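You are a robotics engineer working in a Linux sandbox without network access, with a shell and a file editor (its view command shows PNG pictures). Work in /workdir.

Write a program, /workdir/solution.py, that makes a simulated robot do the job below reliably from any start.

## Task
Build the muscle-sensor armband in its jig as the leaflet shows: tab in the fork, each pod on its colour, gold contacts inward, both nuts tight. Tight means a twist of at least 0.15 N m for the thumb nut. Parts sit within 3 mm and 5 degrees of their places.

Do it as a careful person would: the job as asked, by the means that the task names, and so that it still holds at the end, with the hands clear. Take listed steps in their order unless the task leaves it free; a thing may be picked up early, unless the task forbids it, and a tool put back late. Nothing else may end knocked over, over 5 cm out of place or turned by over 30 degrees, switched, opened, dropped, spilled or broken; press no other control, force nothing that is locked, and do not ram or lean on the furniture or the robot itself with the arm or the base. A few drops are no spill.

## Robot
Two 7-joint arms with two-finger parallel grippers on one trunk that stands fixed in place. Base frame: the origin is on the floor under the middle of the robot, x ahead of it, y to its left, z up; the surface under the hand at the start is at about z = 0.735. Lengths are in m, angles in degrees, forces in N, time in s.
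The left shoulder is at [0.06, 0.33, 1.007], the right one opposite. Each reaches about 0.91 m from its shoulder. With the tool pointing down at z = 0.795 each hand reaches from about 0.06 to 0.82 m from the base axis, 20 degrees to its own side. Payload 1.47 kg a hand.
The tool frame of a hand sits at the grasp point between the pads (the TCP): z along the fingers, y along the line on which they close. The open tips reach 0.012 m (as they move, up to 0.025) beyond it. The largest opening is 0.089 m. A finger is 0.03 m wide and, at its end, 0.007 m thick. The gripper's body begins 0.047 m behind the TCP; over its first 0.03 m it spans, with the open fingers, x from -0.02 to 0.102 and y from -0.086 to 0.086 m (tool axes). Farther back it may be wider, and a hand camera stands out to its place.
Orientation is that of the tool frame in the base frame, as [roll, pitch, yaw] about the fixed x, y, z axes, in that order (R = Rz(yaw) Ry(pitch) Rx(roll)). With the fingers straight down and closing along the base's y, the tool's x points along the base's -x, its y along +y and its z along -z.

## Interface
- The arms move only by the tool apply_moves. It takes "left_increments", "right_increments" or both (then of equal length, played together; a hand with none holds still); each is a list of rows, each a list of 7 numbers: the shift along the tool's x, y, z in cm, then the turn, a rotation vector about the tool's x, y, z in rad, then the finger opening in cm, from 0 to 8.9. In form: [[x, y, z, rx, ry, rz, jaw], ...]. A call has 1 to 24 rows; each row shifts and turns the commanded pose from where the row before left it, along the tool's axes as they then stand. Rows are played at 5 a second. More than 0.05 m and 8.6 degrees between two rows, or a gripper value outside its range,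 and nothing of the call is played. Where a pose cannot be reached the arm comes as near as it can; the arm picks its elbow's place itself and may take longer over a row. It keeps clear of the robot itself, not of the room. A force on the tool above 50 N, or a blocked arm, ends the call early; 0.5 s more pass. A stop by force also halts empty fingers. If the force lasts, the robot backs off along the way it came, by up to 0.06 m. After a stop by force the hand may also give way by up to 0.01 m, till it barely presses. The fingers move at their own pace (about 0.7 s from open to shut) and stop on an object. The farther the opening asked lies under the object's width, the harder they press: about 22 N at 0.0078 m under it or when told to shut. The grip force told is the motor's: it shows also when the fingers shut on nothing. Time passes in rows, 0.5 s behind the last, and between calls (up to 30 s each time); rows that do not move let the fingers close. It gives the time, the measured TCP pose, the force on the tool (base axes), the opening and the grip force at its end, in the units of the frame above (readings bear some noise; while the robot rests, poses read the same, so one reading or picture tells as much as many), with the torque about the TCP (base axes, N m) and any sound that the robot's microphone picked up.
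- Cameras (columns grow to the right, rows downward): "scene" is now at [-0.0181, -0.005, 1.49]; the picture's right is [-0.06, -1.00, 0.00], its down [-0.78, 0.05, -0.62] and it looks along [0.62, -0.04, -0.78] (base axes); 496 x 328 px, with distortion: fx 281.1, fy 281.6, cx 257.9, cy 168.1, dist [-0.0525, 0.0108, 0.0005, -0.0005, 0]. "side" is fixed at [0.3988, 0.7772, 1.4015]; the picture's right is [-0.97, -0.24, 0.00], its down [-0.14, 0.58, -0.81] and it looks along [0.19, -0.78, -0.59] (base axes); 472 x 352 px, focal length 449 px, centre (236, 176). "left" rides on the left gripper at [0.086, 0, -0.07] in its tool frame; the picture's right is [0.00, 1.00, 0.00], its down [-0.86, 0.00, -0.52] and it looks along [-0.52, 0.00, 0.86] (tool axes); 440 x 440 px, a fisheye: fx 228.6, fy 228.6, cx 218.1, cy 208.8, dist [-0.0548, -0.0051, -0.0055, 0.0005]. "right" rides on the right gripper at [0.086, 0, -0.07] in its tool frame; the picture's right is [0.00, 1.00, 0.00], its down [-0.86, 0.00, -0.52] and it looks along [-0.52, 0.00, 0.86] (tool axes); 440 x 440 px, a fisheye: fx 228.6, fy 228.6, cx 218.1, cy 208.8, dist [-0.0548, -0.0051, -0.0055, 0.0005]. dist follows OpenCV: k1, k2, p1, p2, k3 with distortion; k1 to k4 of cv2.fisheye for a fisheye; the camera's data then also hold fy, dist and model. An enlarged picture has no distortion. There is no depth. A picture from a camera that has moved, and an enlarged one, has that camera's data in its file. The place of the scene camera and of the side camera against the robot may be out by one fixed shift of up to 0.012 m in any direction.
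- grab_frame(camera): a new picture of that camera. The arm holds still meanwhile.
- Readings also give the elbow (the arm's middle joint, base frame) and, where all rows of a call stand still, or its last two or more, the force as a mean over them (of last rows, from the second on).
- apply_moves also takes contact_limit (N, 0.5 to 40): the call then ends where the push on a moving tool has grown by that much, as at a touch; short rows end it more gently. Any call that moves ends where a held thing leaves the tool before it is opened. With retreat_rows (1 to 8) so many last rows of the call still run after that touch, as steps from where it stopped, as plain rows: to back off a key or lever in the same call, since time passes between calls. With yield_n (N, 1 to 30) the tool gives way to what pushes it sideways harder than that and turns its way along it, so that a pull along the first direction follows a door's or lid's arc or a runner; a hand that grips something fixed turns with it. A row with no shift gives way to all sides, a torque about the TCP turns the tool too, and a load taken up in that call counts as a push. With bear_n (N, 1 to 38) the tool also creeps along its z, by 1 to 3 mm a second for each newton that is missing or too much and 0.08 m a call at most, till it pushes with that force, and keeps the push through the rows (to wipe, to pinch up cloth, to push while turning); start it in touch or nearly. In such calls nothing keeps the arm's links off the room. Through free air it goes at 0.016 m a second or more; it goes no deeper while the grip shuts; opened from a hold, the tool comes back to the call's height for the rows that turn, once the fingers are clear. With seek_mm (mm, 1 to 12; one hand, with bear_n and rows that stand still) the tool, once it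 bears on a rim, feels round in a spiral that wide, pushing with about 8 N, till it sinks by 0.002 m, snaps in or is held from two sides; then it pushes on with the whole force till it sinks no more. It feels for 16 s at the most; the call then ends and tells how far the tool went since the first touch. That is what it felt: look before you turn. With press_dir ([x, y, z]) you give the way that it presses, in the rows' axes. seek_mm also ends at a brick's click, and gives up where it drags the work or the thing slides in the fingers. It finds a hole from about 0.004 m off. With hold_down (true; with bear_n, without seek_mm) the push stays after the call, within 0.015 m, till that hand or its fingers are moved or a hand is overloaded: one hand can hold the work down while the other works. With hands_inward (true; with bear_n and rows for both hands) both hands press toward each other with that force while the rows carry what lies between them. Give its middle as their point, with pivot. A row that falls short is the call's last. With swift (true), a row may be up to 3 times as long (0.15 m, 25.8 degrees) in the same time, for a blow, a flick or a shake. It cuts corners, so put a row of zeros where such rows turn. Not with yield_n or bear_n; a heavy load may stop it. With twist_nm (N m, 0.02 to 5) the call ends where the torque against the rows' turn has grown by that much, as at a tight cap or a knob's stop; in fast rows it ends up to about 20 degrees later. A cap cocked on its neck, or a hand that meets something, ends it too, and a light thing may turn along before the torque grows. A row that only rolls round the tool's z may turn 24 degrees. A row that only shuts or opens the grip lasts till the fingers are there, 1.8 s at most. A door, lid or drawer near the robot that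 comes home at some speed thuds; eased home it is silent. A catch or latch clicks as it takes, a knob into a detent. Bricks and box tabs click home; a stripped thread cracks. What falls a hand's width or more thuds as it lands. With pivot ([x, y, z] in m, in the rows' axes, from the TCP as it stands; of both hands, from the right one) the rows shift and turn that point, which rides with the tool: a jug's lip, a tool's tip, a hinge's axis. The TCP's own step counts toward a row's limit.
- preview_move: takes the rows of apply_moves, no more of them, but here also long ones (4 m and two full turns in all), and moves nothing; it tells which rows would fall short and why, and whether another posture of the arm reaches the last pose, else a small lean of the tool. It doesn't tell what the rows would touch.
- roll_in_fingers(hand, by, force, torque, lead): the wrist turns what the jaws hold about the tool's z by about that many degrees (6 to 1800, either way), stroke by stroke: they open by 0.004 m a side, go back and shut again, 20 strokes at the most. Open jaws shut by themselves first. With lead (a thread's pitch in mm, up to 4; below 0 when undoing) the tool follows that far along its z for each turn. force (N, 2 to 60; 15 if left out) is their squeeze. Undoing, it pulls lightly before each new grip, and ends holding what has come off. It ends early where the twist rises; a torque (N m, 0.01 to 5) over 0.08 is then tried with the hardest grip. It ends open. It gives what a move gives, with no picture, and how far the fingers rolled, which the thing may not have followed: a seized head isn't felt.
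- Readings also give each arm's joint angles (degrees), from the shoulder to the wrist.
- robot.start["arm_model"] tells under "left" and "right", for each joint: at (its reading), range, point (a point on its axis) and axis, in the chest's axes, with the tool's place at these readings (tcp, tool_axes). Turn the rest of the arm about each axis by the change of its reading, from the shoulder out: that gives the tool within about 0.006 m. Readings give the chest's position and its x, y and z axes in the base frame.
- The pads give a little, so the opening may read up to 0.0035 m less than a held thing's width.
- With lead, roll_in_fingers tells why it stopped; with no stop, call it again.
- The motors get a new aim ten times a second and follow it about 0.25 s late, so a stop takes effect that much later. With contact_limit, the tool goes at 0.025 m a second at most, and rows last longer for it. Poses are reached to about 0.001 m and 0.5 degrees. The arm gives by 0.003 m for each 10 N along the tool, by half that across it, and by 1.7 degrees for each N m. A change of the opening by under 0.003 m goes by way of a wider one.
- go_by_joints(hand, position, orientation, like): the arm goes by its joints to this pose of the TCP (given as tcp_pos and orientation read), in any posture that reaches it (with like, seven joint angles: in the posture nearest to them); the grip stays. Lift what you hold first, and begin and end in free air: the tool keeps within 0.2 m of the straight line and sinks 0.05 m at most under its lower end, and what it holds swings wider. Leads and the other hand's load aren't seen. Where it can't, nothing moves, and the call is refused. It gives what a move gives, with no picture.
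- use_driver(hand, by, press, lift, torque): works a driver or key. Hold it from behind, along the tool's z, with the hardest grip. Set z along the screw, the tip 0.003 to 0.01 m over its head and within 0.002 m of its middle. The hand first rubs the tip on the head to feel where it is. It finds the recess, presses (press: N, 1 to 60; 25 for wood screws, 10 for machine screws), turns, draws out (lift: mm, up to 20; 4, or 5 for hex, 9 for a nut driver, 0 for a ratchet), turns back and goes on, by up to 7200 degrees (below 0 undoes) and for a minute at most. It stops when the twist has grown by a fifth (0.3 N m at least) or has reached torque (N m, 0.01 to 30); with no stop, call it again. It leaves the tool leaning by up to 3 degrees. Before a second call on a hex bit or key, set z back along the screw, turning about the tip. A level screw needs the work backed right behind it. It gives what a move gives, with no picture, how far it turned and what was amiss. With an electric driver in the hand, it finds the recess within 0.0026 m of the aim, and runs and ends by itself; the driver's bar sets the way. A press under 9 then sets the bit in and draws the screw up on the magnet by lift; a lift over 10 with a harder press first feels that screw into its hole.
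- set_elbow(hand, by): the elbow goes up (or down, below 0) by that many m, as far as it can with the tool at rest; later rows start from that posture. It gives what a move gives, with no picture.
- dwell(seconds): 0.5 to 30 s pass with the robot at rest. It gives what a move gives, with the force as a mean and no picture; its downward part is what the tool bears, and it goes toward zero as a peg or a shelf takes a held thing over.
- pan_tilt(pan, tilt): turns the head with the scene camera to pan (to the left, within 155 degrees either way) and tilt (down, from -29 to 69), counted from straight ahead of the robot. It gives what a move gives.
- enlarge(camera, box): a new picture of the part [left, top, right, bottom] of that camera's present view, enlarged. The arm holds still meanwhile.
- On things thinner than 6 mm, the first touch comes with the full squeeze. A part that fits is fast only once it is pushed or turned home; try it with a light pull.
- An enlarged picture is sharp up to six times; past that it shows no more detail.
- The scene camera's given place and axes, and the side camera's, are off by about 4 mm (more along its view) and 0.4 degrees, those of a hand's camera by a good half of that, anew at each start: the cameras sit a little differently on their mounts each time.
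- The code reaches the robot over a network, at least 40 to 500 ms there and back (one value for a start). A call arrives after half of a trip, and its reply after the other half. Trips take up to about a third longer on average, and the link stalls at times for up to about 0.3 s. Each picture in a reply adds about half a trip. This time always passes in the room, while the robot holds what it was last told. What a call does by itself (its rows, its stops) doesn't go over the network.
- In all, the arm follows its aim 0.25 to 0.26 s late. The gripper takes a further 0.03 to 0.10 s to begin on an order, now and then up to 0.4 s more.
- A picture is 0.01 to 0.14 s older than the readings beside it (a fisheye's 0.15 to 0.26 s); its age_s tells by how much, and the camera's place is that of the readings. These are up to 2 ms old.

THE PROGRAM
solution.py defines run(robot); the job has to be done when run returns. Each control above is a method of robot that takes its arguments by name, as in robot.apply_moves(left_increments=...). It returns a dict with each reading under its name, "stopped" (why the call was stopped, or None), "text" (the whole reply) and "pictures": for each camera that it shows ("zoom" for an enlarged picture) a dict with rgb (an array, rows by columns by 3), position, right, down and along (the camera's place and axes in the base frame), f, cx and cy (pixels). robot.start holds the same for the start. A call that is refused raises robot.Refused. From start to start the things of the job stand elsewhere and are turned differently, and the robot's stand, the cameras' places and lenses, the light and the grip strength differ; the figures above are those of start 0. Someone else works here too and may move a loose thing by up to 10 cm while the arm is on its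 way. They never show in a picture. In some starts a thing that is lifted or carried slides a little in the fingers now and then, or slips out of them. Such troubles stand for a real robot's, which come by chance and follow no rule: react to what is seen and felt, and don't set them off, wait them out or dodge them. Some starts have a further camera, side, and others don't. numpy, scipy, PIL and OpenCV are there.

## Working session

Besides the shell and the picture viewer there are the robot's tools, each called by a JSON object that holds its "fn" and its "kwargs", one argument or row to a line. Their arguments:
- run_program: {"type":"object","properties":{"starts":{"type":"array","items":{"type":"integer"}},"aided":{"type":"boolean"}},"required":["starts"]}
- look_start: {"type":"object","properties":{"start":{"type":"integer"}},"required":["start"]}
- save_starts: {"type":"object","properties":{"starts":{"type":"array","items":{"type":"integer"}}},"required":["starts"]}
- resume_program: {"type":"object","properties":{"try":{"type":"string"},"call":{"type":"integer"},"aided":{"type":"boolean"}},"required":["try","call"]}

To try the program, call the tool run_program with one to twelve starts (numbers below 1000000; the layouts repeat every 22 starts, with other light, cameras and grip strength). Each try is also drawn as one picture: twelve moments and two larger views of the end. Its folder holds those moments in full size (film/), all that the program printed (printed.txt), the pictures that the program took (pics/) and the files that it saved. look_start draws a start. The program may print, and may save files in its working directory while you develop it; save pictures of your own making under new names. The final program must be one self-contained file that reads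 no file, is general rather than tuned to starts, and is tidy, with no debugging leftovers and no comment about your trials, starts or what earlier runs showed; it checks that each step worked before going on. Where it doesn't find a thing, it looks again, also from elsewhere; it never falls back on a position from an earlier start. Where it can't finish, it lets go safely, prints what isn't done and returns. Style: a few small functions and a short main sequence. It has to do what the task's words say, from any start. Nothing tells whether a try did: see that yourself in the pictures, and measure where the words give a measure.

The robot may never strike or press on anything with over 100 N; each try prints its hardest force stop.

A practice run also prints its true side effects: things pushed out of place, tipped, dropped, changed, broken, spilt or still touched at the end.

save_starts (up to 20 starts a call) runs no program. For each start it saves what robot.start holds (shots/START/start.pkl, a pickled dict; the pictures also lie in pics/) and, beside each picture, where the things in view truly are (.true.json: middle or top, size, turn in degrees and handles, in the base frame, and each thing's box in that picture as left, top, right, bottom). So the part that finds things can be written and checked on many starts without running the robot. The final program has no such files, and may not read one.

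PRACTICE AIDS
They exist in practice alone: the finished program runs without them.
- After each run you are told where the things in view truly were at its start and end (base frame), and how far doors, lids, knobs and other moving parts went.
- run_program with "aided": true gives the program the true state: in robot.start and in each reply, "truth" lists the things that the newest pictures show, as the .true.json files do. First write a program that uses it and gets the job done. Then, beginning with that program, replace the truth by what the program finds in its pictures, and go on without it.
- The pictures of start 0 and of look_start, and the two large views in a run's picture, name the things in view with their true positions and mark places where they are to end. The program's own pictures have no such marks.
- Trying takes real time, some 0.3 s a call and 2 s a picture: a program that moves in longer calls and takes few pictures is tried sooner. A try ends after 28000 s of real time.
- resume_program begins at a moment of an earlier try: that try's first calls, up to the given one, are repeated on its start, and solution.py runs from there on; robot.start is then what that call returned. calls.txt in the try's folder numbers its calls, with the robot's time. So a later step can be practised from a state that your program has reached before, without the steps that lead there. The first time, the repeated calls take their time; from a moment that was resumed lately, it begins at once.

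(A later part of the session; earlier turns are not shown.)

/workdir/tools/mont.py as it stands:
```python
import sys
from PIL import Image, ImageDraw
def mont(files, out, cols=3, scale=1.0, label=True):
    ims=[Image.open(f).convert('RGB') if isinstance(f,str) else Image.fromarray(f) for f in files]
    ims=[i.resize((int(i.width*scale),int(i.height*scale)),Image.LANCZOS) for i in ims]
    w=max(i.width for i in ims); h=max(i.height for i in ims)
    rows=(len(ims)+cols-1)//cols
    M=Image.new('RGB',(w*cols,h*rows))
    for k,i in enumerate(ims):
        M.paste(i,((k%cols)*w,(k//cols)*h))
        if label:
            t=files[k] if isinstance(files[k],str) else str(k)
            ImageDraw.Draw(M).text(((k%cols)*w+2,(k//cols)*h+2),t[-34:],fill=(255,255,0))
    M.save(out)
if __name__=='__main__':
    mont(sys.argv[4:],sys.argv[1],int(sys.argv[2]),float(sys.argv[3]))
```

```bash
cd /workdir && python3 tools/mont.py v/m.jpg 4 0.6 runs/007_start0/o0{19,21,23,31,36,37,40,41}*.jpg; grep move runs/007_start0/log.txt | cut -c1-220 | sed -n 8,50p
```

```text
  89.2      move 29 left 18 {} (270.7 448.6 1018.5|yaw 0.0 tilt 0.1) d[ 0.7 -1.4 -1.5] r[ 0.  -0.1 -0. ] F [-0.2, 0.3, -0.8] gap 88.7 0.1 q3 -26 q7 -4 
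 125.9      move 36 right 16 {} (605.5 -10.6 862.2|yaw 32.0 tilt 0.1) d[-0.9  0.  -0.3] r[ 0.1 -0.  -0.2] F [0.1, -0.2, 0.3] gap 36.8 0.0 q3 0 q7 -2 
 135.5      move 38 right 1 {} (604.6 -11.5 840.4|yaw 32.4 tilt 0.2) d[-0.2 -0.2 -1. ] r[-0.1  0.2  0.1] F [-0.5, 0.3, 0.3] gap 36.8 0.0 q3 0 q7 -2 
 138.9      move 39 right 1 {'step': 0.004, 'contact_limit': 5} (605.9 -10.5 791.4|yaw 32.4 tilt 0.1) d[ 1.   0.7 -0. ] r[-0.1  0.2  0.1] F [0.9, -0.6, 0.0] gap 36.8 0.0 q3 -1 q7 -3 
 140.8      move 40 right 1 {} (605.0 -10.3 791.9|yaw 32.4 tilt 0.4) d[-0.9  0.2  0.5] r[ 0.1 -0.5 -0. ] F [0.6, 0.0, 1.8] gap 26.0 18.4 q3 -2 q7 -3 
 142.7      move 41 right 2 {'step': 0.02} (604.7 -8.9 875.8|yaw 32.4 tilt 0.1) d[-0.3  1.4  0.7] r[0.  0.4 0. ] F [-0.7, 0.6, -1.0] gap 26.0 17.9 q3 -1 q7 -2 
 145.2      move 42 right 8 {} (405.4 -15.6 874.5|yaw 44.6 tilt 0.5) d[ 0.1 -1.8 -0.6] r[ 0.1 -0.1 -0.5] F [-0.2, -0.2, -1.1] gap 26.0 18.1 q3 5 q7 -2 
 147.9      move 44 right 1 {} (407.5 -12.4 859.7|yaw 44.6 tilt 0.6) d[ 0.5 -0.4 -0.8] r[0.  0.  0.3] F [-0.1, 0.3, -0.7] gap 26.0 18.2 q3 5 q7 -1 
 152.3      move 45 right 1 {'step': 0.004, 'contact_limit': 4} (405.5 -10.6 790.0|yaw 44.5 tilt 0.6) d[-1.5  1.4 -1.3] r[0.  0.  0.2] F [0.3, 0.3, 0.2] gap 26.0 18.2 q3 5 q7 1 
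 154.9      move 47 right 1 {} (406.6 -12.0 790.9|yaw 44.5 tilt 1.2) d[-0.4 -0.2 -0.3] r[-0.3  0.2 -0.4] F [-1.6, -0.1, -0.6] gap 26.0 18.3 q3 5 q7 1 
 155.9      move 48 right 1 {} (407.8 -10.7 792.2|yaw 45.0 tilt 0.5) d[0.8 1.1 1. ] r[ 0.4 -0.3  0.1] F [-0.7, 0.2, -0.1] gap 26.0 18.3 q3 5 q7 0 
 157.0      move 49 right 1 {} (407.2 -12.8 791.5|yaw 45.0 tilt 1.2) d[ 0.2 -1.   0.3] r[-0.3  0.   0.1] F [-0.4, -0.4, 0.6] gap 26.0 18.2 q3 5 q7 0 
 159.6      move 50 right 1 {'step': 0.001, 'contact_limit': 4} (406.8 -11.7 783.8|yaw 45.0 tilt 0.7) d[-0.2  0.1  0.6] r[0.3 0.2 0.1] F [0.4, 0.5, 2.5] gap 26.0 18.7 q3 5 q7 -0 
 160.8      move 51 right 1 {} (406.9 -11.9 782.8|yaw 45.0 tilt 0.7) d[ 0.1 -0.2 -1. ] r[0. 0. 0.] F [0.0, -0.6, 0.0] gap 31.3 0.1 q3 5 q7 -0 
 162.8      move 52 right 2 {'step': 0.015} (407.1 -10.0 853.3|yaw 45.0 tilt 0.6) d[-0.3  1.2  0.5] r[ 0.1 -0.1  0. ] F [0.0, 0.3, 0.1] gap 31.3 0.0 q3 6 q7 -1 
 170.0      move 54 right 12 {} (269.3 -330.3 1020.4|yaw 0.1 tilt 0.3) d[-0.7 -0.3  0.4] r[-0.1 -0.3  0.1] F [0.2, -0.3, -0.2] gap 31.3 0.0 q3 -11 q7 12 
 185.3      move 61 left 18 {} (715.4 42.3 851.0|yaw -22.5 tilt 14.8) d[ 2.   2.9 -1.7] r[ 0.3  0.1 -0.2] F [0.2, -0.8, -0.2] gap 27.6 0.0 q3 -1 q7 2 
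 192.7      move 63 left 1 {} (720.8 32.1 841.6|yaw -22.8 tilt 2.7) d[-0.5 -0.1  0.6] r[-0.3 -0.2  0.1] F [-0.2, 0.1, 0.9] gap 27.6 0.0 q3 -0 q7 1 
 196.1      move 64 left 1 {'step': 0.004, 'contact_limit': 5} (720.8 30.9 791.7|yaw -22.8 tilt 2.2) d[-2.5 -0.6  0.6] r[-0.2  0.4  0.1] F [0.3, 0.0, -0.4] gap 27.6 0.1 q3 0 q7 1 
 197.3      move 65 left 1 {} (721.0 30.5 790.9|yaw -22.8 tilt 2.3) d[ 0.2 -0.4 -0.8] r[-0.  -0.1  0. ] F [0.8, 0.0, 0.2] gap 16.4 17.9 q3 0 q7 1 
 199.3      move 66 left 2 {'step': 0.02} (717.0 32.4 874.4|yaw -22.8 tilt 2.3) d[-0.4  0.3 -0.7] r[0. 0. 0.] F [0.9, -0.1, 0.3] gap 16.4 18.2 q3 0 q7 2 
 203.4      move 67 left 16 {} (423.1 65.5 875.1|yaw -44.9 tilt 1.7) d[-0.5 -1.7  0.1] r[ 0.3 -0.  -0. ] F [-0.3, 0.3, 0.3] gap 16.4 18.1 q3 8 q7 -9 
 206.1      move 69 left 1 {} (425.1 69.4 859.8|yaw -45.3 tilt 1.6) d[0.1 0.9 1.1] r[ 0.1 -0.  -0. ] F [0.3, 0.6, 0.0] gap 16.4 18.4 q3 8 q7 -11 
 210.5      move 70 left 1 {'step': 0.004, 'contact_limit': 4} (424.1 69.0 789.1|yaw -45.4 tilt 1.5) d[-0.9  0.5 -0. ] r[ 0.1  0.1 -0.1] F [-0.5, 0.8, 0.0] gap 16.4 17.8 q3 8 q7 -10 
 213.2      move 72 left 1 {} (424.5 68.0 789.4|yaw -45.4 tilt 1.5) d[-0.3 -0.1 -0.2] r[-0.2 -0.2 -0.2] F [-0.3, -0.2, -0.1] gap 16.4 18.5 q3 8 q7 -10 
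 215.6      move 73 left 1 {'step': 0.001, 'contact_limit': 4} (425.6 67.9 782.8|yaw -44.8 tilt 1.7) d[ 0.8 -0.2  1.2] r[-0.3  0.2  0.4] F [0.0, -1.1, 2.8] gap 16.4 18.4 q3 8 q7 -10 
 216.8      move 74 left 1 {} (425.5 68.0 781.6|yaw -44.8 tilt 1.2) d[-0.1  0.1 -1.2] r[0.5 0.1 0. ] F [-0.3, 0.1, 0.5] gap 20.8 0.0 q3 7 q7 -9 
 218.9      move 75 left 2 {'step': 0.015} (426.7 69.6 851.0|yaw -44.8 tilt 1.2) d[ 0.7  0.2 -0.6] r[0. 0. 0.] F [0.0, -0.9, -0.4] gap 20.8 0.1 q3 8 q7 -10 
 225.8      move 77 left 13 {} (269.7 450.5 1022.0|yaw -0.3 tilt 0.1) d[-0.3  0.5  2. ] r[-0.1 -0.1 -0.3] F [-0.2, 0.2, 0.1] gap 20.8 0.0 q3 -18 q7 -13 
 239.0      move 84 right 17 {} (512.3 136.1 847.4|yaw -70.1 tilt 0.2) d[ 1.5 -1.8 -2.1] r[-0.2  0.  -0.3] F [0.0, 0.3, 0.5] gap 29.0 0.1 q3 19 q7 124 
 249.0      move 86 right 1 {} (510.8 137.6 811.4|yaw -70.0 tilt 0.4) d[ 0.4 -0.8  0. ] r[-0.   0.5 -0.1] F [-0.4, -0.1, -0.3] gap 29.0 0.1 q3 18 q7 124 
 252.6      move 87 right 1 {'step': 0.004, 'contact_limit': 5} (510.3 141.2 762.6|yaw -69.7 tilt 0.5) d[-0.4  2.4  1.2] r[0.  0.  0.2] F [0.0, 0.5, 0.1] gap 29.0 0.0 q3 16 q7 125 
 253.8      move 88 right 1 {} (510.1 141.3 762.7|yaw -69.7 tilt 0.5) d[-0.2  0.1  0.1] r[0. 0. 0.] F [0.0, 0.3, -1.1] gap 19.5 19.6 q3 16 q7 124 
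 256.0      move 89 right 2 {'step': 0.02} (508.1 141.9 855.0|yaw -69.7 tilt 0.7) d[-2.   0.6  1.3] r[ 0.  -0.3 -0. ] F [0.7, -0.5, -1.7] gap 19.5 19.4 q3 17 q7 123 
 262.1      move 90 right 22 {} (686.3 -44.6 852.7|yaw 36.3 tilt 0.1) d[ 1.8 -0.5 -0.7] r[ 0.1  0.1 -0.1] F [0.6, 0.6, -1.5] gap 19.5 19.6 q3 32 q7 -1 
 266.6      move 92 right 1 {} (684.6 -43.7 839.2|yaw 33.9 tilt 0.5) d[-1.  -0.2 -0.4] r[ 0.2 -0.2  0.1] F [0.2, 0.4, -0.7] gap 19.5 19.2 q3 31 q7 2 
 270.1      move 93 right 1 {'step': 0.004, 'contact_limit': 4} (685.2 -43.9 786.1|yaw 33.9 tilt 0.2) d[-0.4 -0.4  0.4] r[-0.   0.3  0.1] F [-0.1, 0.0, -1.6] gap 19.5 19.8 q3 29 q7 3 
 274.4      move 95 right 1 {} (685.8 -44.4 785.0|yaw 33.4 tilt 0.1) d[ 0.6 -0.5  0. ] r[-0.1  0.  -0. ] F [-0.3, 0.0, -0.7] gap 19.5 19.5 q3 29 q7 3 
 275.4      move 96 right 1 {} (685.2 -42.6 784.9|yaw 33.4 tilt 0.1) d[ 0.   1.3 -0.1] r[-0.1  0.  -0. ] F [0.3, -0.9, -1.3] gap 19.5 19.5 q3 29 q7 3 
 276.4      move 97 right 1 {} (685.3 -44.4 786.1|yaw 33.4 tilt 0.2) d[ 0.1 -0.5  1.1] r[-0.1 -0.1 -0. ] F [0.9, -0.8, -0.6] gap 19.5 18.7 q3 29 q7 3 
 280.8    call 98 apply_moves {'contact_limit': 4} stopped: stopped in row 18 (right hand): the force on the tool changed by as much as was asked; the commanded pose now lies on the row's line, as far along as the tool g
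 280.8      move 98 right 1 {'step': 0.001, 'contact_limit': 4} (684.6 -43.6 770.7|yaw 33.4 tilt 0.3) d[-0.6  0.3  1.7] r[ 0.1  0.2 -0. ] F [0.2, -0.3, 0.9] gap 19.5 19.4 q3 29 q7 3 STOP
 282.0      move 99 right 1 {} (684.5 -43.6 770.7|yaw 33.4 tilt 0.6) d[-0.1  0.   0. ] r[ 0.  -0.6 -0. ] F [0.5, 0.4, 0.4] gap 24.7 0.0 q3 29 q7 4 
```

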